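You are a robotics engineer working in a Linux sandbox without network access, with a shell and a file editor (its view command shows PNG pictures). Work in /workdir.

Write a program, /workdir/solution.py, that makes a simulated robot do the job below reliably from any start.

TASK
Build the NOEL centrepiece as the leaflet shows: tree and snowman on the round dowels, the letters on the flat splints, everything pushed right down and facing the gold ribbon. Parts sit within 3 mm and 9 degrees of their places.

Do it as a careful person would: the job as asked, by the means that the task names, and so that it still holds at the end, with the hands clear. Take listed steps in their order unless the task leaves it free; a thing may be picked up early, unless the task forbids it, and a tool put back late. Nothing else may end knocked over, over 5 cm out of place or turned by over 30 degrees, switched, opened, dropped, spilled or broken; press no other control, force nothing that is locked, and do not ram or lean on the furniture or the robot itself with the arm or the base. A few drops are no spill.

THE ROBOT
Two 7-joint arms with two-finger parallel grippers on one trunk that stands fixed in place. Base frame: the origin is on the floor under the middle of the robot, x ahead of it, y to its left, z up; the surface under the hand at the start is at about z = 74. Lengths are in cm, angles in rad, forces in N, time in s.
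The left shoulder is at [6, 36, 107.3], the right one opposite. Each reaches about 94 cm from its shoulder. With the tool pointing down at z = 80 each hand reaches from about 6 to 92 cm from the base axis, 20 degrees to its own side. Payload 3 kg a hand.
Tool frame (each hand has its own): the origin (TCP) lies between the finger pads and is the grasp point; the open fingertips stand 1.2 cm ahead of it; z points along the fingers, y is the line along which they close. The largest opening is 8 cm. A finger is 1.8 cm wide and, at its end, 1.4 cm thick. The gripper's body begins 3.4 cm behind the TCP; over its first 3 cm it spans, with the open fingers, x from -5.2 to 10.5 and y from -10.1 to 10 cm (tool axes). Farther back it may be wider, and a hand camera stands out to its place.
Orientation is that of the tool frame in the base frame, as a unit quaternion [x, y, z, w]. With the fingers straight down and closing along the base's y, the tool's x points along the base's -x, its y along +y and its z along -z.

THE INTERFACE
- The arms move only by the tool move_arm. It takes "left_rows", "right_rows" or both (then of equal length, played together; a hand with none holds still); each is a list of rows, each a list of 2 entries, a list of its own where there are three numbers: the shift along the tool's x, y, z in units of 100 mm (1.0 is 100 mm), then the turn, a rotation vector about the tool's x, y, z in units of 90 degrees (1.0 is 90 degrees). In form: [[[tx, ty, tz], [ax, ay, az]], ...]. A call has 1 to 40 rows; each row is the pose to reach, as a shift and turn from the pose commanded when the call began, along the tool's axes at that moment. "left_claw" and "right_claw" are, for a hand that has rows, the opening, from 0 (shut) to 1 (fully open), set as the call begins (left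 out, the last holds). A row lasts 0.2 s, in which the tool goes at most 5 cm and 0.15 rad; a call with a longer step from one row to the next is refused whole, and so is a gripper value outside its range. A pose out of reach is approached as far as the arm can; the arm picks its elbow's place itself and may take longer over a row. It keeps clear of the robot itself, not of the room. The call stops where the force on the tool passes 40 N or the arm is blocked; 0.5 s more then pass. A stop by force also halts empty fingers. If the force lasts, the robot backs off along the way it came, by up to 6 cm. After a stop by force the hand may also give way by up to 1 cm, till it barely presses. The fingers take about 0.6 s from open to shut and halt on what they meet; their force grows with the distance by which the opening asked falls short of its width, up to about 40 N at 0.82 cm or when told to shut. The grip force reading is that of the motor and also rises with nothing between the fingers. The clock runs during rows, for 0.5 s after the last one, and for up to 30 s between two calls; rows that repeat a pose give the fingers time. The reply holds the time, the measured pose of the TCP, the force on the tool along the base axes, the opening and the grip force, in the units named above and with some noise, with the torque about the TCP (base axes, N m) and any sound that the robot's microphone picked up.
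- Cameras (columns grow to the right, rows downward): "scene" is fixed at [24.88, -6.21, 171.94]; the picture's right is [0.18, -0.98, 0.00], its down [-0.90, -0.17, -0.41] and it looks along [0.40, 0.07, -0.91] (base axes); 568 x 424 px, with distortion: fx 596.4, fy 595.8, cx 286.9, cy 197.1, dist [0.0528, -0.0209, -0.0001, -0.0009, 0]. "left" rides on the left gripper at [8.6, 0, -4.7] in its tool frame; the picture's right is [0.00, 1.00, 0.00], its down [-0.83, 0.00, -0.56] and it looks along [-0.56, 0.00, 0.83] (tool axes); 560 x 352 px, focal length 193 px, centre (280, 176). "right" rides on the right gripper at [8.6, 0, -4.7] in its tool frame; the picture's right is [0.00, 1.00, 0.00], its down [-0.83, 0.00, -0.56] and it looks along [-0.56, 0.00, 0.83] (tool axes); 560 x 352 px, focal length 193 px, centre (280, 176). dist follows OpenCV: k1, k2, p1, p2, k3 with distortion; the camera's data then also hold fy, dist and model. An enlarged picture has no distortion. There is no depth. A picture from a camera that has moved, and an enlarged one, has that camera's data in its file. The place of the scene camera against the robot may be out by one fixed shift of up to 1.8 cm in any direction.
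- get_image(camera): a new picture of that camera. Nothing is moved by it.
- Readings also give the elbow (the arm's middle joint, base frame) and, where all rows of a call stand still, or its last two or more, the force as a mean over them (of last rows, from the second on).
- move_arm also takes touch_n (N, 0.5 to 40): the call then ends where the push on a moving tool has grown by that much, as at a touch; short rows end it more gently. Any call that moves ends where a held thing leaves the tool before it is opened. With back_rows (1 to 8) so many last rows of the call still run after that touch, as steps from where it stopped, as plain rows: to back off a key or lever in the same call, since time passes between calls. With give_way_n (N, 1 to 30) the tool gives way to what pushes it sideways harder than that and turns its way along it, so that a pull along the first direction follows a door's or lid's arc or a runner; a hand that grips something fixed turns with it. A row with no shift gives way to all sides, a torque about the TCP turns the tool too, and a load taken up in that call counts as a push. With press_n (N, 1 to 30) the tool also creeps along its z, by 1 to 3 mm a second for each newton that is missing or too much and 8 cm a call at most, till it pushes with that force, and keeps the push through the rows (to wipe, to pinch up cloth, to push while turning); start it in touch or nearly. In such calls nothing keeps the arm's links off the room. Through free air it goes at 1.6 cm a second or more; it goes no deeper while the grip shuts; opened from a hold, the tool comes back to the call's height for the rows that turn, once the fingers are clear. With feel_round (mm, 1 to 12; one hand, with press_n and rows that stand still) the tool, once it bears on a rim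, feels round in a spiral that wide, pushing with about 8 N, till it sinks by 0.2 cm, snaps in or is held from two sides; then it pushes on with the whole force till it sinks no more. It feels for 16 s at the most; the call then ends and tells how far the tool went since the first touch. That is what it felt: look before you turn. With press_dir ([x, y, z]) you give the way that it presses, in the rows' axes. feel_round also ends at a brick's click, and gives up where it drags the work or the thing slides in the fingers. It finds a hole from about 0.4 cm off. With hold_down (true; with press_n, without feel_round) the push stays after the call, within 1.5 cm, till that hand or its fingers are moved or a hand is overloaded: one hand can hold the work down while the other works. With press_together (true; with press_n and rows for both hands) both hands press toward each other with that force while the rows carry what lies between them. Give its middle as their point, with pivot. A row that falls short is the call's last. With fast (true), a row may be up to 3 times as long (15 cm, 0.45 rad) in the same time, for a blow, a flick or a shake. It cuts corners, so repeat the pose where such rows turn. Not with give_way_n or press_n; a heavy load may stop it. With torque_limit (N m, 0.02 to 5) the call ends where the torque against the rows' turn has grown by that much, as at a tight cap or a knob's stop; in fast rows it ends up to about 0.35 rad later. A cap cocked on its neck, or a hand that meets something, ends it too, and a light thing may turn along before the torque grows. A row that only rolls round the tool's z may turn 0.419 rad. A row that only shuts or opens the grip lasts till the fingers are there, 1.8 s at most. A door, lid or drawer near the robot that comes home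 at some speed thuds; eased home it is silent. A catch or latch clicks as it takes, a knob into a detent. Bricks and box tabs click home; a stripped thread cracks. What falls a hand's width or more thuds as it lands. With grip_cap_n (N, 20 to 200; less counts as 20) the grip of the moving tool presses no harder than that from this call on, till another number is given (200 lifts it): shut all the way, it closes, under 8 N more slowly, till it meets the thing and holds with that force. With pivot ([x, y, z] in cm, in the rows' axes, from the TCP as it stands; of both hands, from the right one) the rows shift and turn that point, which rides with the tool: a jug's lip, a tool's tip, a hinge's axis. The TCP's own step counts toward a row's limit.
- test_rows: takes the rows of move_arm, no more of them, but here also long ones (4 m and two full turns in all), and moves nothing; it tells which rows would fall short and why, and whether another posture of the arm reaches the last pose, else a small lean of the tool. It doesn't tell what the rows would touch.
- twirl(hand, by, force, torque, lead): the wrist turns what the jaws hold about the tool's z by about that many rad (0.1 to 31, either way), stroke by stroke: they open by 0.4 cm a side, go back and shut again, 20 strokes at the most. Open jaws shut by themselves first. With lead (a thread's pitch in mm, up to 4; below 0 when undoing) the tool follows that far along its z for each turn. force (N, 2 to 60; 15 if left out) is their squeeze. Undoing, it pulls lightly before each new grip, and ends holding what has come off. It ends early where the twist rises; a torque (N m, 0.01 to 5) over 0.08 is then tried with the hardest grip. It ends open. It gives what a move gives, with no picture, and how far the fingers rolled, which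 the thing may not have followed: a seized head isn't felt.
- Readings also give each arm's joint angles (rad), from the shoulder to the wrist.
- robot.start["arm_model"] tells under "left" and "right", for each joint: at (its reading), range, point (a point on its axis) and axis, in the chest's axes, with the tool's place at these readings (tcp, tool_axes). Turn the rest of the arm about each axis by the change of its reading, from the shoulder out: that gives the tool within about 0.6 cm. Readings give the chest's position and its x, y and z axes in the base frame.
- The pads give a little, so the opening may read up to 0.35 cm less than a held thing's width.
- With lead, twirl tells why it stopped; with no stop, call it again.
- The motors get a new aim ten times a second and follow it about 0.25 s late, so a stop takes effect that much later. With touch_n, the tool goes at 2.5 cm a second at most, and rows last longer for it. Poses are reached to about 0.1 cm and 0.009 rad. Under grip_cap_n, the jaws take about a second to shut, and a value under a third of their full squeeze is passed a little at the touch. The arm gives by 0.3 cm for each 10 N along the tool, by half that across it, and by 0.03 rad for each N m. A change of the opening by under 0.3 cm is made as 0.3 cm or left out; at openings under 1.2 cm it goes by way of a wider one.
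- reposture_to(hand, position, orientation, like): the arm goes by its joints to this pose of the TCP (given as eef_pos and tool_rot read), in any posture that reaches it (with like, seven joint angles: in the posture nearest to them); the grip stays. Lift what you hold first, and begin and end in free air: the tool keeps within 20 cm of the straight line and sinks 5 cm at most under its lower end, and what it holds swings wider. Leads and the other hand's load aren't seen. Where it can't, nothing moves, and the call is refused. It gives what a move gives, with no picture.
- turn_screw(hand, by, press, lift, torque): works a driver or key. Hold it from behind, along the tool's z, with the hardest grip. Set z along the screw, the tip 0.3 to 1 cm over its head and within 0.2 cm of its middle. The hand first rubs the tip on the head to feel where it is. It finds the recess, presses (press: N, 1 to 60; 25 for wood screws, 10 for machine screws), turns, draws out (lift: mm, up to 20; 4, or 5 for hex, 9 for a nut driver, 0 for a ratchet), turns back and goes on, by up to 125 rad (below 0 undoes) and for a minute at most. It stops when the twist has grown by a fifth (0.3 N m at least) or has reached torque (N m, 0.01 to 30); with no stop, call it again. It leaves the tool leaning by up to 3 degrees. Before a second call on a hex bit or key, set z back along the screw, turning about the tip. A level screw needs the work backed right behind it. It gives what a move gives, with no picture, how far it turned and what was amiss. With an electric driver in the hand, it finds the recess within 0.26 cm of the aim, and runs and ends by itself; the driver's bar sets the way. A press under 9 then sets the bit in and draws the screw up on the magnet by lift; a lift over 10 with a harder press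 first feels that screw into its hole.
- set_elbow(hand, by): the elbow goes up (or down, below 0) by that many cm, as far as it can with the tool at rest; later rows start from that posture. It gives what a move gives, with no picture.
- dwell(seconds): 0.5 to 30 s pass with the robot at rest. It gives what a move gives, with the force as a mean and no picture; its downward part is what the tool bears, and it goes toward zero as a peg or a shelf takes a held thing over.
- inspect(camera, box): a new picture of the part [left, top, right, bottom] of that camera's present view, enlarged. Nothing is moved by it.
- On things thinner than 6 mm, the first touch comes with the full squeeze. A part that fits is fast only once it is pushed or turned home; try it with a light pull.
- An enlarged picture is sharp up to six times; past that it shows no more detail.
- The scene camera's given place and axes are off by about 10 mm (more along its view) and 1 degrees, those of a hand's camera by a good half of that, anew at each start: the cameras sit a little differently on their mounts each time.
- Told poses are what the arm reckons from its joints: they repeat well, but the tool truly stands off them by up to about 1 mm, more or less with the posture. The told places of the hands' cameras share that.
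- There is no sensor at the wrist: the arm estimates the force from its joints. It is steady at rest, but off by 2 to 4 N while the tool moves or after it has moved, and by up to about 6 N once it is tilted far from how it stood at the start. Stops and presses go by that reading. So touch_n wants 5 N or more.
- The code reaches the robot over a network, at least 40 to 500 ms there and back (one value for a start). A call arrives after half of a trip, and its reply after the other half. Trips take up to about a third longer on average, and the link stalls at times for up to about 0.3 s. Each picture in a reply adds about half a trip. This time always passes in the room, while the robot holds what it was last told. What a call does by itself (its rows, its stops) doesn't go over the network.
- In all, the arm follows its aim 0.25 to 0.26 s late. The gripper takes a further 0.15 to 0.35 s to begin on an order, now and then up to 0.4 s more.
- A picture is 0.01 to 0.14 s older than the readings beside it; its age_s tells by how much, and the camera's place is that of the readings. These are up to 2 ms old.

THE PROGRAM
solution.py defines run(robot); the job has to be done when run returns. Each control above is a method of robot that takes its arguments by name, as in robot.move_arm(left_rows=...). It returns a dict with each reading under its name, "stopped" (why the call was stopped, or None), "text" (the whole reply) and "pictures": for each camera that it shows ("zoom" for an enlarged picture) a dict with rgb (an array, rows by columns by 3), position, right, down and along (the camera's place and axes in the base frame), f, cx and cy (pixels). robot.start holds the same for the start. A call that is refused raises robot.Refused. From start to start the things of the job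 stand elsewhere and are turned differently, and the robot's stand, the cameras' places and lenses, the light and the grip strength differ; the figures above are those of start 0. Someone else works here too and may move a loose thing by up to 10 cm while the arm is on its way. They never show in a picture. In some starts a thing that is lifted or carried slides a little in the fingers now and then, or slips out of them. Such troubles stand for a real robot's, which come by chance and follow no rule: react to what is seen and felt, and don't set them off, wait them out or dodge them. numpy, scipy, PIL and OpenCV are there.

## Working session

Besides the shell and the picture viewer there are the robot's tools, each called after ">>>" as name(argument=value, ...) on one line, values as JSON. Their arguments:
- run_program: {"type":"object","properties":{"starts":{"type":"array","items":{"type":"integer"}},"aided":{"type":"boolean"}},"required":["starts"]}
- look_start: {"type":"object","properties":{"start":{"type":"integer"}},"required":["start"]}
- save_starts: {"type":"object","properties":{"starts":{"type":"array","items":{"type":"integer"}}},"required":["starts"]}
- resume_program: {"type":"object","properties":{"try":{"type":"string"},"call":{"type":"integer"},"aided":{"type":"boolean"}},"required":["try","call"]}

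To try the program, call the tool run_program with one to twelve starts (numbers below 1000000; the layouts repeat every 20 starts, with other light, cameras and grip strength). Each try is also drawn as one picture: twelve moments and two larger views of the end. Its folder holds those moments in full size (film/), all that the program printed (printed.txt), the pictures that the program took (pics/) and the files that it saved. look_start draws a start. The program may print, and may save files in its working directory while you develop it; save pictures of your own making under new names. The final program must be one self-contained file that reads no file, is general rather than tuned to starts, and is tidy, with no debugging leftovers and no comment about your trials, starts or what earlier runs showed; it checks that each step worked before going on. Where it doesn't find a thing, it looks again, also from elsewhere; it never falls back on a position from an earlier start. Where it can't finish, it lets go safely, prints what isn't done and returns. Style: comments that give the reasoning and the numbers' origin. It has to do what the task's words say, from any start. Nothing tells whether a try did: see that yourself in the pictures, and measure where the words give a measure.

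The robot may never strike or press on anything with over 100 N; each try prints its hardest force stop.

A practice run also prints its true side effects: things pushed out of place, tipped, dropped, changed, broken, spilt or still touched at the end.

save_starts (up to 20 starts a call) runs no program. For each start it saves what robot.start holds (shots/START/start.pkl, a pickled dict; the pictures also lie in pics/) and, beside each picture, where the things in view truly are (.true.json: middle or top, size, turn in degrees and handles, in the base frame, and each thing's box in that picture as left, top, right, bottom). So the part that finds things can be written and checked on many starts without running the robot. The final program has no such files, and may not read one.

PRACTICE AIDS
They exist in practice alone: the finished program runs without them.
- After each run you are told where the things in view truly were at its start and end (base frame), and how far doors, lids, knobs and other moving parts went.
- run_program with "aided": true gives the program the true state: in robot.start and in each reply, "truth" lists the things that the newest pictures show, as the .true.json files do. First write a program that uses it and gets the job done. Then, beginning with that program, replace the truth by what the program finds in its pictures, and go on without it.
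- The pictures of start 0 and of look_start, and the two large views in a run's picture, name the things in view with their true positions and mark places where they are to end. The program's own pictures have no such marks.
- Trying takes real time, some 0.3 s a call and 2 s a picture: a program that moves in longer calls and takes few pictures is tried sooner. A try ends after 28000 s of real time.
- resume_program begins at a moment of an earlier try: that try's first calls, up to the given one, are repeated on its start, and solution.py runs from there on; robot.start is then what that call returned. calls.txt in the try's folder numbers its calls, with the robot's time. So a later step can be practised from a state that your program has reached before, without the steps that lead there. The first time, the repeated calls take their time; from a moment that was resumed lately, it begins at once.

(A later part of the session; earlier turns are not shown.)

```bash
cd /workdir/dev; cat src/e_bench.py src/f_plan.py
```

```text
# ---------------------------------------------------------------- what is on the table

UPRIGHT = [np.eye(3)]
LEANING = UPRIGHT + turns_about_z(turn(EX * 0.42), 8)  # a flat part may lie across the board's edge
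ALL_ROUND = np.arange(24) * np.pi / 12
ACROSS, ALONG = (np.pi / 2, -np.pi / 2), (0, np.pi)  # closing on a part's front and back, or on its sides
PITCHES = np.radians((0, 12, -12, 24, -24, 36, -36, 48, -48, 58, -58))
HOLE_DEPTH = 2.1

Grip = namedtuple("Grip", "tool width shut cost")  # the tool's pose in the part's frame


def grips(point, bearings, width, squash=None, cost=0.0, facing=0.0, pitches=PITCHES, short=0.0):
    """Ways to close across a width with the pads' middle at a point of a part, or so far short of it.
    Foam is squashed by so much; without a squash the jaws shut with their least force. Facing
    is the cost of a camera that can't see the part's front."""
    found = []
    for bearing, pitch in itertools.product(bearings, pitches):
        axes = turn(EZ * bearing) @ turn(EY * pitch) @ DOWN
        found.append(Grip(pose(point - (PAD_MIDDLE + short) * axes[:, 2], axes), width, width - squash if squash else 0,
                          cost + facing * (1 - np.cos(bearing)) / 2))
    return found


def any_way(point, bearings, width, squash=None, cost=0.0, short=0.0):
    """Grips from all round their closing line, for a part that has fallen. Where it lies aslant,
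    one finger would reach the ground first, so there are also some with just the fingertips."""
    return [grip for less in (0, 0.4)
            for grip in grips(point, bearings, width, squash, cost + 2 * less, pitches=ALL_ROUND, short=short + less)]


class Thing:
    """Something to be found in the pictures. Its pose is None as long as that is unknown."""

    def __init__(self, name, shape, stances):
        self.name, self.shape, self.stances = name, shape, stances
        self.pose = self.last_place = None
        self.mirages = []  # places where it seemed to be, until a closer look

    def place(self):
        """Where its middle is, or was last."""
        return self.last_place if self.pose is None else apply(self.pose, self.shape.middle)

    def lose(self):
        self.last_place, self.pose = self.place(), None


class Part(Thing):
    """A piece of the kit. Its seat is in the plinth's frame, on a peg or in a hole. It fits in
    that many turns (symmetry), and may be let go that far over its seat to slide down (slide).
    Its grips serve to seat it, its spare grips only to take it up and pass it on."""

    def __init__(self, name, shape, stances, symmetry, holds, spares, seat, peg=None, slide=0.0, foam=True):
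        super().__init__(name, shape, stances)
        self.symmetry, self.grips, self.spares, self.seat = symmetry, holds, spares, np.asarray(seat, float)
        self.peg, self.slide, self.foam = peg, slide, foam
        self.height, self.ball = shape.corners[:, 2].max(), shape.paint == "white"
        # How far it travels from its first touch of the peg or the hole to its seat.
        self.depth = peg.seat[2] + peg.height - self.seat[2] if peg else HOLE_DEPTH
        self.done = self.moved = False
        self.origin = None  # where it last stood
        self.steps = self.aims = 0

    def turns(self, placed):
        """The poses that look the same as this one."""
        return [pose(placed[:3, 3], placed[:3, :3] @ axes) for axes in turns_about_z(np.eye(3), self.symmetry)]

    def end_for_end(self, placed):
        """A stick looks the same that way round, too."""
        return placed @ pose(EZ * self.height, turn(EY * np.pi))

    def fallen(self):
        return tilt_of(self.pose) > 0.6


def tier(name, shape, level, dowel):
    # The pads have to reach the rim, which is only 0.7 high. A deep squash squeezes big round
    # parts out sideways, so these get about 3 N. The palm meets the dowel before the lower tiers
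    # are down: once they are 1.5 cm on, they slide the rest.
    width = 2 * shape.corners[:, 0].max()
    squash = min(0.18 * width, 0.8) if width > 3 else None
    holds = grips(EZ * 1.2, ALL_ROUND, width, squash) + grips(EZ * 1.45, ALL_ROUND, width, squash, 0.5)
    spares = any_way(EZ * 0.1, ALL_ROUND, width, squash or 0.5)
    return Part(name, shape, LEANING, 24, holds, spares, HOLES[0] + EZ * level, dowel, slide=7.3 - level)


def ball(name, shape, level, dowel, slide):
    """A ball is held across its middle, with the pads clear of a nose. Fallen, any line through it will do."""
    middle, width = shape.pieces[0].middle, 2 * shape.corners[:, 1].max()
    holds = grips(middle, ALL_ROUND, width, 1.0, facing=0.8)
    spares = [grip._replace(tool=pose(middle, turn(swing(EY, line))) @ grip.tool)
              for grip in any_way(np.zeros(3), (0,), width, 1.0) for line in spiral(80)]
    holds, spares = ([grip for grip in group if shape is BODY or abs(grip.tool[0, 1]) < 0.72] for group in (holds, spares))
    return Part(name, shape, UPRIGHT, 1, holds, spares, HOLES[1] + EZ * level, dowel, slide=slide)


def letter(name, shape, symmetry, splint, tops, sides):
    """A letter is seated by its faces near one of its tops. By its sides (middle, height, width) it holds
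    only with a squash that shortens its slot too much, unless they are close together."""
    holds = [grip for u in tops for z in (5.3, 5.8) for grip in grips((0, -u, z), ACROSS, 2.0, 0.25, 0.2 * abs(u) + z - 5.3)]
    inside = shape.core[np.unique(shape.core[:, 1:].round(), axis=0, return_index=True)[1]]
    spares = [grip for _, y, z in inside if z < 3 for grip in any_way((0, y, z), ACROSS, 2.0, 0.25)]
    for u, z, width in sides:
        holds += grips((0, -u, z), ALONG, width, 0.22, 0.6) if width < 3 else []
        spares += any_way((0, -u, z), ALONG, width, 0.85 if width > 3 else 0.22, 0.3, short=0.3)
    stances = turns_about_z(np.eye(3), 30 // symmetry, 2 * np.pi / symmetry)
    return Part(name, shape, stances, symmetry, holds, spares, splint.seat + EZ * HOLE_DEPTH, splint)


def stick(name, shape, symmetry, holds, heights, hole, slide):
    """Where it lies, the fingertips stop over it and feel the rest of their way down."""
    spares = [grip for z in heights for bearings, width in zip((ACROSS, ALONG), np.ptp(shape.corners, axis=0))
              for grip in grips(EZ * z, bearings, width, pitches=ACROSS, short=1.05)]
    return Part(name, shape, [], symmetry, holds, spares, hole - EZ * HOLE_DEPTH, slide=slide, foam=False)


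def kit():
    """The parts in the leaflet's order. Among the splints and the letters that is free: the palm
    has no room beside the snowman, so the splint and the letter there are held by their sides,
    which needs an empty rack for the one and no neighbour for the other."""
    dowels = [stick(f"the {name}'s dowel", DOWEL, 24, grips(EZ * 8.8, ALL_ROUND, 0.6), (3.5, 5, 2), hole, 0.5)
              for name, hole in zip(("tree", "snowman"), HOLES)]
    splint_holds = grips(EZ * 3.0, ACROSS, 0.3) + grips(EZ * 3.0, ALONG, 0.8, cost=0.8)
    n, o, e, l = (stick(f"the {name}'s splint", SPLINT, 2, splint_holds, (0.4,), hole, 0.6)
                  for name, hole in zip("NOEL", HOLES[2:]))
    tiers = [tier(f"the {size} tier", shape, 2 * k, dowels[0])
             for k, (size, shape) in enumerate(zip(("largest", "large", "small", "smallest"), TIERS))]
    star = Part("the star", STAR, turns_about_z(np.eye(3), 12, np.pi), 2,
                [grip for y, z in ((0, 3.2), (0, 3.7), (0.7, 3.4), (-0.7, 3.4))
                 for grip in grips((0, y, z), ACROSS, 1.0, cost=abs(y) + z - 3.2)],
                any_way(EZ * 0.7, np.add.outer(ALONG, (0, 0.1, -0.1)).ravel(), 2.24, short=0.35) + any_way(EZ * 0.2, ACROSS, 2.0, cost=0.3),
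                HOLES[0] + EZ * 8, dowels[0], foam=False)
    body, head = ball("the body", BODY, 0, dowels[1], 4.0), ball("the head", HEAD, 4.5, dowels[1], 0.5)
    hat = Part("the hat", HAT, LEANING, 24,
               grips(EZ * 1.4, ALL_ROUND, 2.22) + grips(EZ * 1.7, ALL_ROUND, 2.22, cost=0.3),
               any_way(EZ * -0.25, ALL_ROUND, 3.4, 0.7) + any_way(EZ * 1.6, ALL_ROUND, 2.22, cost=0.2),
               HOLES[1] + EZ * 8, dowels[1])
    return [*dowels, *tiers, star, body, head, hat, o, n, e, l,
            letter("the N", LETTER_N, 1, n, (0, 3.6), ((1.8, 5.0, 5.1), (1.8, 1.5, 5.1))),
            letter("the L", LETTER_L, 1, l, (-1.4,), ((-1.4, 5.2, 1.6), (0, 0.75, 4.4), (-1.4, 2.6, 1.6))),
            letter("the O", LETTER_O, 2, o, (0, -0.8, 0.8), ((0, 4.0, 5.1), (0, 2.2, 5.1))),
            letter("the E", LETTER_E, 1, e, (0, -1.35, 1.35), ((0, 5.3, 4.5), (0, 0.75, 4.5)))]


def overlap(a, b):
    """Whether two (shape, pose) pairs claim the same room."""
    (one, here), (other, there) = a, b
    if np.linalg.norm(apply(here, one.middle) - apply(there, other.middle)) > one.radius + other.radius:
        return False
    return other.holds(apply(inverse(there) @ here, one.core)) or one.holds(apply(inverse(here) @ there, other.core))


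class Bench:
    """Where everything stands, as last seen."""
    CELL = 0.3
    SURE = 0.45  # a shape is there if this share of its edges shows; chance gives up to about a third

    def __init__(self, plinth):
        self.frame = pose(plinth[:3, 3], turn(EZ * yaw_of(plinth)))
        self.parts = kit()
        self.leaflet = Thing("the leaflet", LEAFLET, [turn(EZ * yaw) for yaw in np.radians(np.arange(-21, 22, 1.5))])
        stances = turns_about_z(np.eye(3), 18, np.pi)
        # Each rack with what it holds and where.
        self.racks = [(Thing("the dowels' rack", DOWEL_RACK, stances), DOWEL, (1.92, -1.92)),
                      (Thing("the splints' rack", SPLINT_RACK, stances), SPLINT, (-3.9, -1.3, 1.3, 3.9))]
        self.things = [self.leaflet, *(rack for rack, _, _ in self.racks), *self.parts]

    def solids(self, *but):
        """The shape and pose of all that is known."""
        return [(BOARD, self.frame), (PLINTH, self.frame)] + [
            (thing.shape, thing.pose) for thing in self.things if thing.pose is not None and thing not in but]

    def relief(self, *but):
        return Relief(self.solids(*but), self.frame[2, 3] + TABLE_TOP)

    def cells(self, low, high, cell):
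        """Points on the table, the board and the plinth, in a rectangle of the plinth's frame."""
        grid = np.mgrid[low[0]:high[0]:cell, low[1]:high[1]:cell].reshape(2, -1).T
        off_board, off_plinth = np.max(np.abs(grid - (3, 0)) - (15, 38), 1), np.max(np.abs(grid) - (6.2, 12.8), 1)
        levels = ((TABLE_TOP, off_board > -1), (BOARD_TOP, (off_board < 1) & (off_plinth > 0)), (0, off_plinth < 1))
        return apply(self.frame, np.vstack([np.insert(grid[where], 2, z, 1) for z, where in levels]))

    def seat(self, part):
        return self.frame @ pose(part.seat)

    def loose_near(self, part, distance):
        """The parts near one that stand free on the table."""
        return [other for other in self.parts if other.stances and not other.done and other is not part
                and other.pose is not None and np.linalg.norm(other.place() - part.place()) < distance]

    def threaded(self, part):
        """Whether a part is on its peg or in its hole."""
        x, y, z = apply(inverse(self.frame), part.pose[:3, 3]) - part.seat
        return np.hypot(x, y) < 0.7 and -0.5 < z < part.depth - 0.2 and tilt_of(part.pose) < 0.35

    def fit(self, thing, guess, views, **options):
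        return fit(thing.shape, guess, views, self.solids(thing, self.leaflet)[1:], **options)

    def rests(self, shape, placed, relief):
        """Whether a shape lies on what is under it, with its weight between the points that bear."""
        points = apply(placed, shape.skin)
        gaps = points[:, 2] - relief.heights(points, 0.125)
        bearing = points[gaps < max(gaps.min(), -0.2) + 0.25] - points.mean(0)
        return gaps.min() < 0.5 and (bearing @ lathe([(1, 0)], 12).T).max(0).min() > -0.15

    def guesses(self, thing, cells, views):
        """Rough poses, in batches from the likely to the unlikely. A part that has gone from where it was
        may have fallen on any side, or against something, and seldom lands far off."""
        shape, standing = thing.shape, search(thing.shape, thing.stances, cells, views)
        if thing not in self.parts or thing.last_place is None or thing.ball:
            yield standing
            return
        near = np.linalg.norm((cells - thing.last_place)[:, :2], axis=1) < 18
        lying = stances_on(resting_sides(shape), shape, thing.symmetry)
        yield standing + search(shape, lying, cells[near], views)
        yield search(shape, stances_on(spiral(80), shape, thing.symmetry), cells[near], views)
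        yield search(shape, lying, cells[~near], views)

    def candidates(self, thing, cells, views):
        """Scored poses for a thing that clash with nothing known."""
        shape, relief, found = thing.shape, self.relief(), []
        for batch in self.guesses(thing, cells, views):
            for guess in batch:
                chosen = best_views(views, apply(guess, shape.middle))
                placed, score, seen = self.fit(thing, guess, chosen, spread=(0.5, 0.5, 0.5, 0.2, 0.2, 0.2))
                score -= 0.15 * (not self.rests(shape, placed, relief))
                if (score > self.SURE and seen > 3 * shape.radius
                        and not any(overlap((shape, placed), solid) for solid in self.solids())
                        and not any(np.linalg.norm(apply(placed, shape.middle) - place) < 1 for place in thing.mirages)):
                    found.append((score, thing, placed))
            if any(entry[0] > 1.6 * self.SURE for entry in found):
                break
        return sorted(found, key=lambda entry: -entry[0])[:6]

    def find_leaflet(self, views):
        cells = self.cells((24, -20), (44, 20), 0.5)
        fits = [fit(LEAFLET, guess, views, reaches=(1, 0.6, 0.3, 0.2), spread=(1, 1, 0.1, 0.005, 0.005, 0.05))
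                for guess in search(LEAFLET, self.leaflet.stances, cells, views, tile=40)]
        placed, score, _ = max(fits, key=lambda entry: entry[1], default=(None, 0, 0))
        if score > self.SURE:
            self.leaflet.pose = placed

    def find_in_racks(self, views):
        for rack, shape, places in self.racks:
            sticks = [part for part in self.parts if part.shape is shape]
            for guess in (rack.pose @ pose((0, y, 0)) for y in places if rack.pose is not None):
                missing = next((part for part in sticks if part.pose is None), None)
                if missing and not any(part.pose is not None and overlap((shape, guess), (shape, part.pose)) for part in sticks):
                    placed, score, _ = self.fit(missing, guess, best_views(views, apply(guess, shape.middle)),
                                                spread=(0.1, 0.1, 0.1, 0.04, 0.04, 0.05), pivot=np.zeros(3))
                    if score > self.SURE:
                        missing.pose = placed

    def find_on_seats(self, views):
        """A part that was lost sight of may be on its seat after all."""
        for part in self.parts:
            if part.pose is None and part.last_place is not None and (not part.peg or part.peg.done):
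                chosen = best_views(views, apply(self.seat(part), part.shape.middle))
                fits = [self.fit(part, shifted(self.seat(part), EZ * z), chosen, spread=(0.2, 0.2, 0.3, 0.05, 0.05, 0.15))
                        for z in np.arange(0, part.depth, 0.5)]
                placed, score, seen = max(fits, key=lambda entry: entry[1])
                if score > 1.3 * self.SURE and seen > 3 * part.shape.radius:
                    part.pose = self.refined(part, placed, chosen)[0]

    def find(self, views):
        """Looks for all that is missing. A small letter or tier also fits on a bigger one, so things of
        one paint are shared out among their candidates together."""
        if self.leaflet.pose is None:
            self.find_leaflet(views)
        # Whatever moved one thing may have moved others. Past 35 cm a view is out by more than they may have.
        for thing in self.things[1:]:
            if thing.pose is not None and thing.stances and not getattr(thing, "done", False):
                near = [view for view in best_views(views, thing.place()) if view.scale(thing.place()) > view.f / 35]
                self.refit(thing, near * (len(near) > 1), False)
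        self.find_on_seats(views)
        self.find_in_racks(views)
        missing = [thing for thing in self.things[1:] if thing.pose is None and (thing.stances or thing.last_place is not None)]
        ground = self.cells((-18, -50), (32, 50), self.CELL)
        for paint in dict.fromkeys(thing.shape.paint for thing in missing):
            cells = painted_cells(paint, ground, views, self.CELL, self.solids())
            options = [self.candidates(thing, cells, views) for thing in missing if thing.shape.paint == paint]
            shares = ([entry for entry in share if entry] for share in itertools.product(*([*o, None] for o in options)))
            for share in sorted(shares, key=lambda share: -sum(entry[0] for entry in share)):
                if not any(overlap((a.shape, here), (b.shape, there))
                           for (_, a, here), (_, b, there) in itertools.combinations(share, 2)):
                    for _, thing, placed in share:
                        thing.pose = placed
                    break
        for thing in (thing for thing in missing if thing.pose is not None):
            thing.pose = self.settled(thing, self.refined(thing, thing.pose, best_views(views, thing.place()))[0])
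        self.find_in_racks(views)

    def refined(self, thing, placed, views):
        """A pose that is nearly right, fitted closely, and its score."""
        if thing.shape.paint in ("white", "red"):
            placed = best_turn(thing.shape, placed, views, self.solids(thing))
        return self.fit(thing, placed, views, reaches=(0.25, 0.15, 0.1), spread=(0.2, 0.2, 0.2, 0.1, 0.1, 0.1), slack=0.03)[:2]

    @staticmethod
    def settled(thing, placed):
        """A thing that seems to lean by under 7 degrees stands upright. A round one that doesn't
        is taken to have its y axis level, as its grips are laid out from there."""
        if not thing.stances and placed[2, 2] < 0:
            placed = thing.end_for_end(placed)
        axes, up = placed[:3, :3], placed[:3, 2]
        if tilt_of(placed) < 0.12:
            axes = turn(EZ * yaw_of(placed))
        elif getattr(thing, "symmetry", 1) > 2:
            level = unit(np.cross(EZ, up + 1e-6 * EX))
            axes = np.c_[np.cross(level, up), level, up]
        return squared(pose(apply(placed, thing.shape.middle), axes) @ pose(-thing.shape.middle))

    def refit(self, thing, views, close=True):
        """Fits a thing where it last stood. Returns whether it is there; one that is hidden is taken to be."""
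        placed, score, seen = self.fit(thing, thing.pose, views, spread=(0.3, 0.3, 0.07, 0.03, 0.03, 0.1), slack=0.02)
        if seen > 2 * thing.shape.radius:
            if score < 0.75 * self.SURE:
                thing.lose()
            elif close or gap(placed, thing.pose)[0] > 0.3:
                thing.pose = placed
        return thing.pose is not None

    def faults(self, part, placed):
        """What is wrong with a part's pose, by the task's 3 mm and 9 degrees less what a fit may be out."""
        off = apply(inverse(self.frame), apply(placed, part.shape.middle)) - part.seat - part.shape.middle
        turned = min(abs(wrap(yaw_of(p) - yaw_of(self.frame))) for p in part.turns(placed)) if part.symmetry < 3 else 0
        return [text for text, wrong in (("not pushed down", abs(off[2]) > 0.3), ("off its place", np.hypot(*off[:2]) > 0.45),
                                         ("turned", turned > 0.11), ("leaning", tilt_of(placed) > 0.14)) if wrong]
# ---------------------------------------------------------------- choosing a grip

# Start and goal are the part's poses. The hand opens to `opening`, and lets go `rise` over the goal.
# A plan whose goal is its start only takes the part up, to pass it to the other hand.
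Plan = namedtuple("Plan", "cost arm part grip opening start goal rise")
TOUCH, GAP = 0.25, 0.18  # the hand keeps at least this far from things: sideways, and over them
LET_GO = 0.3  # how far each finger opens past a part to let it go
MEETING = (48, 0, 105)  # between the shoulders, and half a palm's length over the finished tree


def crowding(relief, points):
    """A cost for coming close to things."""
    return sum(cost for berth, cost in ((0.5, 1.0), (0.75, 0.4), (1.25, 0.2)) if relief.rise(points, berth) > 0)


def trail(points, step):
    """Points of a hand, with where they are as it comes or leaves along its fingers."""
    return np.vstack([points - EZ * step * k for k in range(3)])


def by_cost(plans):
    return sorted((plan for plan in plans if plan.cost < np.inf), key=lambda plan: plan.cost)


class Planner:
    """Weighs the ways to take one part from one pose to another."""

    def __init__(self, bench, arms, part, *without):
        self.bench, self.arms, self.part = bench, arms, part
        self.around = bench.relief(part, *without)
        self.hands, self.releases, self.seatings = {}, {}, {}

    def hand(self, tool, *openings):
        if openings not in self.hands:
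            self.hands[openings] = hand_points(*openings)
        return apply(tool, self.hands[openings])

    def grasps(self, start, grips):
        """A plan to take the part up from a pose, for each arm and each of the grips that has room."""
        itself, found = Relief([(self.part.shape, start)], 0), []
        for grip in grips:
            tool, options = start @ grip.tool, []
            for room, cost in ((0.7, 0), (0.4, 0.5)) if -tool[2, 2] > np.cos(STEEPEST) else ():
                opening = min(grip.width + 2 * room, FULL_OPENING)
                points, closed = self.hand(tool, opening), self.hand(tool, grip.width)
                if max(self.around.rise(points, TOUCH), self.around.rise(closed, 0), itself.rise(points, 0)) < -GAP:
                    options.append((grip.cost + cost + crowding(self.around, points), opening))
            if options:
                cost, opening = min(options)
                found += [Plan(cost + arm.strain(tool), arm, self.part, grip, opening, start, start, 0) for arm in self.arms]
        return by_cost(found)

    def release(self, arm, tool, grip, slide):
        """The cost of letting go with the tool at a pose, and how far it has to stay above that."""
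        key = (np.round(tool, 2) + 0.0).tobytes(), grip.width, slide
        if key not in self.releases:
            points = self.hand(tool, grip.width, grip.width + 2 * LET_GO)
            rise = max(self.around.rise(points, TOUCH) + GAP, 0)
            cost = 0.1 * rise + crowding(self.around, points + EZ * (rise + GAP)) if rise <= slide else np.inf
            self.releases[key] = {other: (cost + other.strain(shifted(tool, EZ * rise)), rise) for other in self.arms}
        return self.releases[key][arm]

    def plans(self, grasps, goals, slide=0.0):
        """The ways from any of the grasps to any of the goals, the best first."""
        found = []
        for plan, goal in itertools.product(grasps, goals):
            if -(goal @ plan.grip.tool)[2, 2] > np.cos(STEEPEST):
                cost, rise = self.release(plan.arm, goal @ plan.grip.tool, plan.grip, slide)
                found.append(plan._replace(cost=plan.cost + cost, goal=goal, rise=rise))
        return by_cost(found)

    def seating(self, grasps):
        return self.plans(grasps, self.part.turns(self.bench.seat(self.part)), self.part.slide)

    def to_seat(self, start):
        return self.seating(self.grasps(start, self.part.grips))

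    def free_spots(self, count=4):
        """Points on the board with the most room round them, near ones first, 5 cm apart or more."""
        bench = self.bench
        cells = apply(bench.frame, np.mgrid[-8:15:1.0, -34:35:1.0, BOARD_TOP:0:9].reshape(3, -1).T)
        vacant = np.uint8(self.around.grown[0] < cells[0, 2] + 0.1)
        room = cv2.distanceTransform(vacant, cv2.DIST_L2, 5)[tuple(self.around.cells(cells).T)] * Relief.CELL
        merit = np.minimum(room, 7) - 0.1 * np.linalg.norm(cells - self.part.place(), axis=1)
        spots = []
        for k in np.argsort(-merit):
            if room[k] > 4 and len(spots) < count and all(np.linalg.norm(cells[k] - spot) >= 5 for spot in spots):
                spots.append(cells[k])
        return spots

    def stood_on(self, spot):
        """The part standing on a spot, in eight turns."""
        return [self.part.shape.set_on(spot, axes) for axes in turns_about_z(np.eye(3), 8)]

    # ------------------------------------------------------------ from hand to hand

    def takers(self, giver, grip, held):
        """Plans by which the other hand can take the part out of a grip and seat it, the best first."""
        part, taker = self.part, next(arm for arm in self.arms if arm is not giver)
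        if taker not in self.seatings:
            plans = self.seating([Plan(g.cost, taker, part, g, g.width + 1.2, None, None, 0) for g in part.grips])
            self.seatings[taker] = by_cost({id(plan.grip): plan for plan in reversed(plans)}.values())
        fingers = KDTree(trail(finger_points(grip.shut or grip.width, grip.width + 2 * LET_GO), 1.5))
        body = KDTree(trail(HAND_SKIN, 3))
        for plan in self.seatings[taker]:
            tool = held @ plan.grip.tool
            if tool[2, 2] < 0.2:  # the hands come from sides that are about a right angle apart, or more
                tips = apply(tool, trail(finger_points(plan.opening, plan.grip.shut or plan.grip.width), 1.5))
                # Each tool stands 1 mm off its reading, and 0.01 rad, which tells at the palms' ends.
                if not any(np.isfinite(tree.query(points, distance_upper_bound=berth)[0]).any() for tree, points, berth in (
                        (fingers, tips, 0.25), (body, tips, 0.5), (fingers, apply(tool, HAND_SKIN), 0.5),
                        (body, apply(tool, trail(HAND_SKIN, 3)), 0.6))):
                    if part.shape.distance(apply(plan.grip.tool, trail(hand_points(plan.opening), 1.5))).min() > 0.15:
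                        yield plan

    def meetings(self, giver, grip, held):
        """(cost, the giver's tool pose, the taker's plan) for the ways to meet, the easiest first.
        Each hand points towards the other, so that the arms don't cross."""
        found = []
        for plan in itertools.islice(self.takers(giver, grip, held), 8):
            for lean, bearing, yaw in itertools.product(np.arange(0.3, 1.6, 0.21), (0, 0.4), ALL_ROUND):
                mine = tool_pose(MEETING, yaw, turn(EZ * bearing * giver.side) @ EX * -lean * giver.side)
                theirs = mine @ held @ plan.grip.tool
                if theirs[1, 2] * giver.side > 0.25 and theirs[0, 2] > -0.2:
                    strain = giver.strain(mine, 1.6, 0.9) + plan.arm.strain(theirs, 1.6, 0.9)
                    found.append((plan.cost + 0.3 * strain, mine, plan))
        return sorted((entry for entry in found if entry[0] < np.inf), key=lambda entry: entry[0])

    def relays(self):
        """Plans to take a fallen part up so that the other hand can get at it, the best first."""
        part = self.part
        starts = [part.pose] if part.stances else [part.pose, part.end_for_end(part.pose)]
        for plan in by_cost(plan for start in starts if part.fallen() for plan in self.grasps(start, part.spares)):
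            if self.meetings(plan.arm, plan.grip, inverse(plan.grip.tool)):
                yield plan
```

```bash
cd /workdir/dev; cat src/a_head.py src/d_arm.py src/d_hand.py src/b_yparts.py
```

```text
"""Builds the NOEL centrepiece in the leaflet's order."""
import copy
import itertools
from collections import namedtuple

import cv2
import numpy as np
from scipy import linalg, ndimage
from scipy.optimize import least_squares
from scipy.spatial import ConvexHull, KDTree
from scipy.spatial.transform import Rotation

# ---------------------------------------------------------------- geometry
# Lengths are in cm. A pose is a 4 x 4 matrix.

EX, EY, EZ = np.eye(3)


def unit(v):
    return np.asarray(v, float) / max(np.linalg.norm(v), 1e-12)


def turn(rotvec):
    return Rotation.from_rotvec(np.asarray(rotvec, float)).as_matrix()


def rotvec_of(matrix):
    return Rotation.from_matrix(matrix[:3, :3]).as_rotvec()


def pose(place=(0, 0, 0), axes=None):
    result = np.eye(4)
    result[:3, 3] = place
    if axes is not None:
        result[:3, :3] = axes
    return result


def squared(p):
    """The pose with its axes made square again, after rounding or many products."""
    return pose(p[:3, 3], turn(rotvec_of(p)))


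def inverse(p):
    return pose(-p[:3, :3].T @ p[:3, 3], p[:3, :3].T)


def apply(p, points):
    return np.asarray(points, float) @ p[:3, :3].T + p[:3, 3]


def shifted(p, shift):
    return pose(p[:3, 3] + np.asarray(shift, float), p[:3, :3])


def at_height(p, z):
    return shifted(p, EZ * (z - p[2, 3]))


def wrap(angle):
    return (angle + np.pi) % (2 * np.pi) - np.pi


def swing(a, b):
    """The shortest turn, as a rotation vector, that takes direction a to direction b."""
    axis = np.cross(a, b)
    if np.linalg.norm(axis) < 1e-9:
        axis = np.cross(a, EX if abs(a[0]) < 0.9 else EY) * 1e-9
    return unit(axis) * np.arctan2(np.linalg.norm(axis), np.dot(a, b))


def tilt_of(p):
    """How far a part's own z leans from upright."""
    return np.arccos(np.clip(p[2, 2], -1, 1))


def yaw_of(p):
    """A part's turn about the vertical, once its lean is taken out."""
    upright = turn(swing(p[:3, 2], EZ)) @ p[:3, :3]
    return np.arctan2(upright[1, 0], upright[0, 0])


def gap(a, b):
    """The distance and the angle between two poses."""
    return np.linalg.norm(a[:3, 3] - b[:3, 3]), np.linalg.norm(rotvec_of(a[:3, :3] @ b[:3, :3].T))
# ---------------------------------------------------------------- the arms

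DOWN = np.diag([-1.0, 1.0, -1.0])  # fingers straight down, closing along the base's y
# A hand camera in its tool frame, from the robot's data. Columns: right, down, along.
MOUNT = pose((8.58, 0, -4.63), np.array([[0, 1, 0], [-0.8268, 0, -0.5625], [-0.5625, 0, 0.8268]]).T)
CAMERA_F, CAMERA_SIZE = 193.4, (560, 352)
FULL_OPENING, MOST_ROWS = 8.0, 40
STEEPEST = 1.1  # leaning further at the table, the hand would bring the forearm down among the things
UNTWISTED = [0, -0.8, 0, 2.65, 0, 1.3, 0]  # joint angles with the hand pointing down near the shoulder

Load = namedtuple("Load", "part grip pose")  # what a hand holds, how, and its pose in the tool frame


class Mishap(Exception):
    """A step did not go as planned."""


def tool_pose(place, yaw=0.0, lean=(0, 0, 0)):
    """The tool pointing down, turned by yaw about the vertical, then leaned by a rotation vector."""
    return pose(place, turn(lean) @ turn(EZ * yaw) @ DOWN)


def yaw_and_lean(tool):
    lean = swing(-EZ, tool[:3, 2])
    flat = turn(-lean) @ tool[:3, :3] @ DOWN
    return np.arctan2(flat[1, 0], flat[0, 0]), lean


class Arm:
    """One arm with its camera. Rows are relative to the commanded pose, which no reading
    gives, so that pose is tracked here as the aim."""

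    def __init__(self, robot, name, both):
        self.robot, self.name, self.both = robot, name, both
        self.side = 1 if name == "left" else -1
        self.shoulder = np.array([6.0, 36.0 * self.side, 107.3])
        self.mount, self.gains = MOUNT, np.ones(3)  # the camera's true mount and white, once calibrated
        self.trim = np.eye(4)  # from the TCP's reading to the TCP that goes with the camera's told place
        self.load = None
        self.read(robot.start)
        self.aim = self.measured

    def read(self, reply):
        axes = Rotation.from_quat(reply[self.name + "_tool_rot"]).as_matrix()
        self.measured = pose(reply[self.name + "_eef_pos"], axes) @ self.trim
        self.joints = np.array(reply[self.name + "_joint angles"])
        self.force = np.array(reply[self.name + "_contact_force"])
        self.width, self.squeeze = reply[self.name + "_gripper_width"], reply[self.name + "_grasp_force"]

    def wrist_yaw(self, tool):
        """The tool's yaw, unwrapped to what the last joint can reach, and the margin to that
        joint's stops. The joint reads about the yaw less the bearing from the shoulder, and
        runs from -3.65 to 2.08 rad (mirrored in the two arms)."""
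        away = tool[:3, 3] - self.shoulder
        middle = np.arctan2(away[1], away[0]) - self.side * 0.785
        off = wrap(yaw_and_lean(tool)[0] - middle)
        return middle + off, 2.86 - abs(off)

    def stretch(self, tool):
        """How far the wrist is from the shoulder. By the arm's model it lies 21 cm behind the TCP
        and 8.8 cm off the tool's axis, on the arm's side."""
        away = apply(tool, EZ * -21) - self.shoulder
        return np.hypot(away @ tool[:3, 2], np.linalg.norm(np.cross(away, tool[:3, 2])) - 8.8)

    def strain(self, tool, steepest=STEEPEST, leeway=0.5):
        """A cost for leaning the tool and for nearing a joint's stop. The elbow is straight at a stretch
        of 72 cm and shut at 21; there the arm swings into a posture that reaches less."""
        margin, lean, stretch = self.wrist_yaw(tool)[1], np.arccos(np.clip(-tool[2, 2], -1, 1)), self.stretch(tool)
        if margin < 0.1 or lean > steepest or not 23 < stretch < 70:
            return np.inf
        return (2 * max(leeway - margin, 0) - 0.02 * margin + 0.1 * max(stretch - 60, 28 - stretch, 0) + 0.01 * stretch
                + 1.5 * lean ** 2)

    def between(self, start, goals, step=4.0, turn_step=0.13):
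        """Poses on straight lines from start through the goals, turning the way round that the wrist allows."""
        poses = []
        for a, b in zip([start, *goals], goals):
            ends = np.array([(*p[:3, 3], self.wrist_yaw(p)[0], *yaw_and_lean(p)[1]) for p in (a, b)])
            change = ends[1] - ends[0]
            angle = abs(change[3]) + np.linalg.norm(change[4:])
            count = int(np.ceil(max(np.linalg.norm(change[:3]) / step, angle / turn_step, 1e-6)))
            poses += [tool_pose(v[:3], v[3], v[4:]) for v in np.linspace(*ends, count + 1)[1:]]
        return poses

    def rows(self, poses):
        rows, turned = [], np.zeros(3)
        for step in (self.trim @ inverse(self.aim) @ p @ inverse(self.trim) for p in poses):
            # Past half a turn, the rotation vector has to run on rather than flip.
            short = rotvec_of(step)
            turned = min((short, short - 2 * np.pi * unit(short)), key=lambda v: np.linalg.norm(v - turned))
            rows.append([list(step[:3, 3] / 10), list(turned / (np.pi / 2))])
        return {self.name + "_rows": rows}

    def reaches(self, *goals):
        """Whether the arm can follow straight lines through the goals."""
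        if min(map(self.stretch, self.between(self.aim, goals, 3, 0.3))) < min(22.5, self.stretch(self.aim)):
            return False
        try:
            return "fall short" not in self.robot.test_rows(**self.rows(self.between(self.aim, goals, 20, 0.7)))["text"]
        except self.robot.Refused:
            return False

    def twisted(self):
        """Where the upper arm passes the vertical, the joints at its two ends may wind up against each other."""
        return abs(self.joints[2]) > 0.8

    def untwist(self, goal):
        """Goes to a pose in free air by the joints, with the elbow up."""
        told = goal @ inverse(self.trim)
        try:
            reply = self.robot.reposture_to(hand=self.name, position=list(told[:3, 3]), like=UNTWISTED,
                                            orientation=list(Rotation.from_matrix(told[:3, :3]).as_quat()))
        except self.robot.Refused:
            return
        for arm in self.both:
            arm.read(reply)
            arm.aim = arm.measured

    def play(self, poses, **options):
        """One call through the poses. Returns why it stopped, or None."""
        try:
            reply = self.robot.move_arm(**self.rows(poses), **options)
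        except self.robot.Refused as refusal:
            raise Mishap(f"a move was refused ({refusal})")
        for arm in self.both:
            arm.read(reply)
            # After a stop, and at rest in free air, the commanded pose is the measured one.
            if reply["stopped"] or gap(poses[0], poses[-1])[0] > 2 and "touch_n" not in options:
                arm.aim = arm.measured
            elif arm is self:
                arm.aim = poses[-1]
        distance, angle = gap(poses[-1], self.measured)
        return reply["stopped"] or ("the arm fell short" if distance > 1 or angle > 0.05 else None)

    def attempt(self, *goals, step=4.0, opening=None, **options):
        """Moves along straight lines through the goals. Returns why it stopped, or None."""
        if opening is not None:
            options[self.name + "_claw"] = float(opening / FULL_OPENING)
        poses = [*self.between(self.aim, goals, step), goals[-1]]  # the repeat lets it settle
        alarms = 0
        while poses:
            why = self.play(poses[:MOST_ROWS], **options)
            if not why:
                poses = poses[MOST_ROWS:]
            elif "left the tool" in why and alarms < 3 and (not self.load or self.holds()):
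                # Foam that settles in the jaws is reported as lost, too: go on from here.
                nearest = np.argmin([np.dot(gap(self.aim, p), (1, 10)) for p in poses[:MOST_ROWS]])
                poses, alarms = self.between(self.aim, [*poses[nearest + 1:], poses[-1]], step), alarms + 1
            else:
                return why
        return None

    def move(self, *goals, **options):
        why = self.attempt(*goals, **options)
        if why:
            raise Mishap(why)

    def wait(self):
        self.read(self.robot.dwell(seconds=0.5))

    def claw(self, opening, cap=200, rest=2):
        """Sets the fingers, which start up to 0.75 s late and take up to 1 s. Returns whether they
        came to rest for that many half seconds: on foam they overshoot and may hunt."""
        self.play([self.aim] * 4, **{self.name + "_claw": float(opening / FULL_OPENING)}, grip_cap_n=cap)
        widths = [self.width]
        for _ in range(3 * rest):
            self.wait()
            widths.append(self.width)
            if len(widths) > rest and np.ptp(widths[-rest - 1:]) < 0.08:
                return True
        return False

    def close(self, opening):
        """Closes to an opening, or shut with the least force. Returns whether the grip will last:
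        fingers that rest wider than asked start to hunt later on, and lose what they hold."""
        if not opening:
            return self.claw(0, cap=20)
        return self.claw(opening, rest=5) and -0.3 < self.width - opening < 0.05

    def holds(self):
        """Whether the fingers press on something. Empty, they read under 0.3 N unless they are shut."""
        for _ in range(3):
            if self.squeeze > 0.6 and self.width > 0.08:
                return True
            self.wait()
        return False

    def view(self, reply, camera):
        """The view in a reply. Hand and eye have to agree, so the readings are trimmed to it."""
        view = View(reply["pictures"][camera], self)
        change = inverse(self.measured) @ view.tool
        self.trim, self.aim, self.measured = squared(self.trim @ change), squared(self.aim @ change), view.tool
        return view

    def picture(self, points=None):
        """A picture, enlarged to the given points if there are any."""
        if points is None:
            return self.view(self.robot.get_image(camera=self.name), self.name)
        seen = apply(inverse(self.measured @ self.mount), points)
        size = np.array(CAMERA_SIZE, float)
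        pixels = np.clip(CAMERA_F * seen[:, :2] / np.maximum(seen[:, 2:], 1) + size / 2, 0, size)
        low, high = pixels.min(0), pixels.max(0)
        half = size / 2 * np.clip(((high - low) / size).max(), 1 / 6, 1)  # sharp up to six times
        middle = np.clip((low + high) / 2, half, size - half)
        window = [int(round(v)) for v in (*(middle - half), *(middle + half))]
        return self.view(self.robot.inspect(camera=self.name, box=window), "zoom")

    def panorama(self):
        """The camera's whole view at twice the size, from its four quarters."""
        width, height = CAMERA_SIZE[0] // 2, CAMERA_SIZE[1] // 2
        quarters = [self.robot.inspect(camera=self.name, box=[x, y, x + width, y + height])["pictures"]["zoom"]
                    for y in (0, height) for x in (0, width)]
        return View({**quarters[0], "rgb": stitch([quarter["rgb"] for quarter in quarters])}, self)
# ---------------------------------------------------------------- room for the hand

# One finger in the tool frame, its pad's face on y = 0: the tip, then the shank that flares out behind.
FINGER = Shape([("white", box((-0.92, -0.03, -0.9), (0.92, 1.48, 1.2))),
                ("white", np.vstack([box((-0.95, 0.6, -0.9), (0.95, 1.48, -0.89)),
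                                     box((-1.1, 1.6, -3.6), (1.1, 2.8, -2.3))]))], spacing=0.15)
PAD_MIDDLE = 0.3  # ahead of the TCP
# The rest of the hand as it shows in the other hand's camera, grown by 2 mm: the palm's front and
# back, the box beside it, the camera's stalk, the camera and the wrist.
HAND_SKIN = np.vstack([Convex(corners).skin(spacing) for corners, spacing in (
    (box((-2.5, -10.4, -6), (2.5, 10.4, -3.2)), 0.5), (box((-3.2, -10.4, -11), (3.2, 10.4, -5.8)), 0.7),
    (box((-5.4, -1.8, -8.2), (-2.5, 1.8, -4.4)), 0.5), (box((2, -0.9, -9.2), (8, 0.9, -4.8)), 0.5),
    (box((7.1, -2, -8.2), (11.5, 2, -3.4)), 0.5), (lathe([(5.7, -10.8), (7, -28)], 16), 1.0))])


def in_the_way(view, shape):
    """What the hand puts between its camera and a shape: its fingers and what they hold."""
    things = [(FINGER, pose(EY * side * view.opening / 2, turn(EZ * np.pi * (side < 0)))) for side in (1, -1)]
    if view.load and view.load.part.shape is not shape:
        things.append((view.load.part.shape, view.load.pose))
    return [(thing, view.tool @ where) for thing, where in things]


def finger_points(*openings):
    """Points all over the fingers, at each of the openings."""
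    return np.vstack([(FINGER.skin + EY * opening / 2) * (1, side, 1) for side in (1, -1) for opening in openings])


def hand_points(*openings):
    return np.vstack([HAND_SKIN, finger_points(*openings)])


class Relief:
    """How high things stand over each cell of the table. The hand always comes and leaves straight
    down and up, so what is clear of this relief is clear on the way, too."""
    CELL, CORNER, SIZE = 0.125, np.array([10.0, -70.0]), np.array([880, 1120])

    def __init__(self, things, floor):
        heights = np.full(self.SIZE, floor, np.float32)
        for shape, placed in things:
            for piece in shape.pieces:
                corners = self.cells(apply(placed, piece.corners))
                window = tuple(map(slice, corners.min(0), corners.max(0) + 1))
                places = np.moveaxis(np.mgrid[window], 0, -1) * self.CELL + self.CORNER - placed[:2, 3]
                normals = piece.normals @ placed[:3, :3].T
                slopes = np.where(np.abs(normals[:, 2]) < 1e-6, 1e-6, normals[:, 2])
                levels = placed[2, 3] - (places @ normals[:, :2].T + piece.offsets) / slopes
                top, bottom = levels[..., slopes > 0].min(-1), levels[..., slopes < 0].max(-1)
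                heights[window] = np.maximum(heights[window], np.where(top > bottom, top, floor))
        self.grown = {0: heights}

    def cells(self, points):
        return np.clip(np.rint((points[..., :2] - self.CORNER) / self.CELL).astype(int), 0, self.SIZE - 1)

    def heights(self, points, berth=0):
        """The height of the highest thing within a berth of each point, seen from above."""
        if berth not in self.grown:
            size = 2 * round(berth / self.CELL) + 1
            self.grown[berth] = cv2.dilate(self.grown[0], cv2.getStructuringElement(cv2.MORPH_ELLIPSE, (size, size)))
        return self.grown[berth][tuple(self.cells(points).T)]

    def rise(self, points, berth):
        """How far points have to be raised to be clear by a berth; below 0 if they are clear."""
        return (self.heights(points, berth) - points[:, 2]).max()
# ---------------------------------------------------------------- the kit
# Sizes are as measured in close pictures of the kit. A part's frame lies in the middle of its foot, on
# its hole or slot, z up; in its place its axes are the plinth's, so its front faces -x.


def bar(left, right, low, high):
    return [(left, low), (right, low), (right, high), (left, high)]


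def letter_shape(outlines):
    return Shape([("red", prism(outline, 2.0)) for outline in outlines], [("dark", EZ * 0.05, -EZ, 0.18)])


def letter_o():
    corner = [(1.15 + 1.4 * np.cos(a), 1.7 + 1.4 * np.sin(a)) for a in np.radians((0, 30, 60, 90))]
    quarters = list(itertools.product((-1, 1), repeat=2))
    sides = [[(s * u, 3.1 + t * v) for u, v in [*corner, (1.05, 3.1)] for t in (-1, 1)] for s in (-1, 1)]
    ends = [bar(-1.15, 1.15, 0, 1.5), bar(-1.15, 1.15, 4.7, 6.2)]
    fillets = [[(s * u, 3.1 + t * v) for u, v in ((1.05, 1.6), (0.6, 1.6), (1.05, 1.15))] for s, t in quarters]
    return letter_shape(sides + ends + fillets)


def tier_shape(radius, top):
    return Shape([("green", lathe([(radius, 0), (radius, 0.72), (top, 1.93)]))],
                 [("dark", EZ * 1.83, EZ, 0.32), ("dark", EZ * 0.1, -EZ, 0.32)])


def star_shape():
    tips = [((1.9, 0.85)[k % 2] * np.sin(k * np.pi / 5), 2.6 + (1.9, 0.85)[k % 2] * np.cos(k * np.pi / 5))
            for k in range(10)]
    points = [prism([(0, 2.6), tips[k - 1], tips[k], tips[k + 1]], 1.0) for k in range(0, 10, 2)]
    foot = [lathe([(1.0, 0), (1.0, 0.18), (0.7, 0.35)], 24), lathe([(0.55, 0.2), (0.55, 1.5), (0.3, 2.0)], 24)]
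    return Shape([("gold", piece) for piece in points + foot])


def ball_shape(radius, height, beads, extras=()):
    """A ball with its middle at a height, cut flat at both ends and bored through; beads are
    (paint, bearing, elevation, radius)."""
    angles = np.linspace(-1, 1, 11) * np.arcsin(height / radius)
    marks = [("dark", EZ * (height + s * (height - 0.04)), s * EZ, 0.38) for s in (1, -1)]
    for paint, bearing, elevation, size in beads:
        out = turn(EZ * bearing) @ (-np.cos(elevation), 0, np.sin(elevation))
        marks.append((paint, EZ * height + out * (radius + 0.03), out, size))
    return Shape([("white", lathe([(radius * np.cos(a), height + radius * np.sin(a)) for a in angles], 24)), *extras],
                 marks)


DOWEL = Shape([("wood", lathe([(0.135, 0), (0.3, 0.35), (0.3, 10.55), (0.135, 10.9)], 16))])
SPLINT = Shape([("wood", np.vstack([box((-0.15, -0.4, 0.25), (0.15, 0.4, 2.95)),
                                    box((-0.063, -0.24, 0), (0.063, 0.24, 3.2))]))], spacing=0.1)
TIERS = [tier_shape(*radii) for radii in ((2.8, 1.7), (2.3, 1.2), (1.8, 0.7), (1.3, 0.6))]
STAR = star_shape()
BODY = ball_shape(2.5, 2.25, [("red", 0, elevation, 0.2) for elevation in (0.45, 0.09, -0.25)])
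HEAD = ball_shape(1.95, 1.75, [("black", bearing, 0.29, 0.17) for bearing in (-0.38, 0.38)],
                  [("orange", lathe([(0.27, 1.8), (0.05, 2.92)], 12) @ turn(EY * -np.pi / 2).T + EZ * 1.75)])
HAT = Shape([("black", lathe([(1.7, 0), (1.7, 0.24)])), ("red", lathe([(1.11, 0.24), (1.11, 0.73)])),
             ("black", lathe([(1.11, 0.73), (1.11, 2.1)]))], bands=[("red", 1.11, 0.25, 0.73)])
# The N's slot is under its left leg, the others' in their middles.
LETTER_N = letter_shape([bar(-0.75, 0.75, 0, 6.2), bar(2.85, 4.35, 0, 6.2),
                         [(-0.75, 6.2), (0.75, 6.2), (4.35, 0), (2.85, 0)]])
LETTER_O = letter_o()
LETTER_E = letter_shape([bar(-2.25, -0.65, 0, 6.2), bar(-0.65, 2.25, 0, 1.5), bar(-0.65, 1.75, 2.4, 3.8),
                         bar(-0.65, 2.25, 4.7, 6.2)])
LETTER_L = letter_shape([bar(-2.2, -0.6, 0, 6.2), bar(-0.6, 2.2, 0, 1.5)])

DOWEL_RACK = Shape([("wood", box((-1.3, -3.3, 0), (1.3, 3.3, 2.4)))])
SPLINT_RACK = Shape([("wood", box((-1.3, -5.2, 0), (1.3, 5.2, 1.4)))])
# The leaflet leans back on its props; its frame lies under the middle of its lower edge.
LEAFLET = Shape([("cream", np.array([(x, y, z) for x, z in ((0, 0.4), (15.3, 26.9), (19.3, 0), (0.7, 0))
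                                     for y in (-21, 21)]))], spacing=0.8)
```

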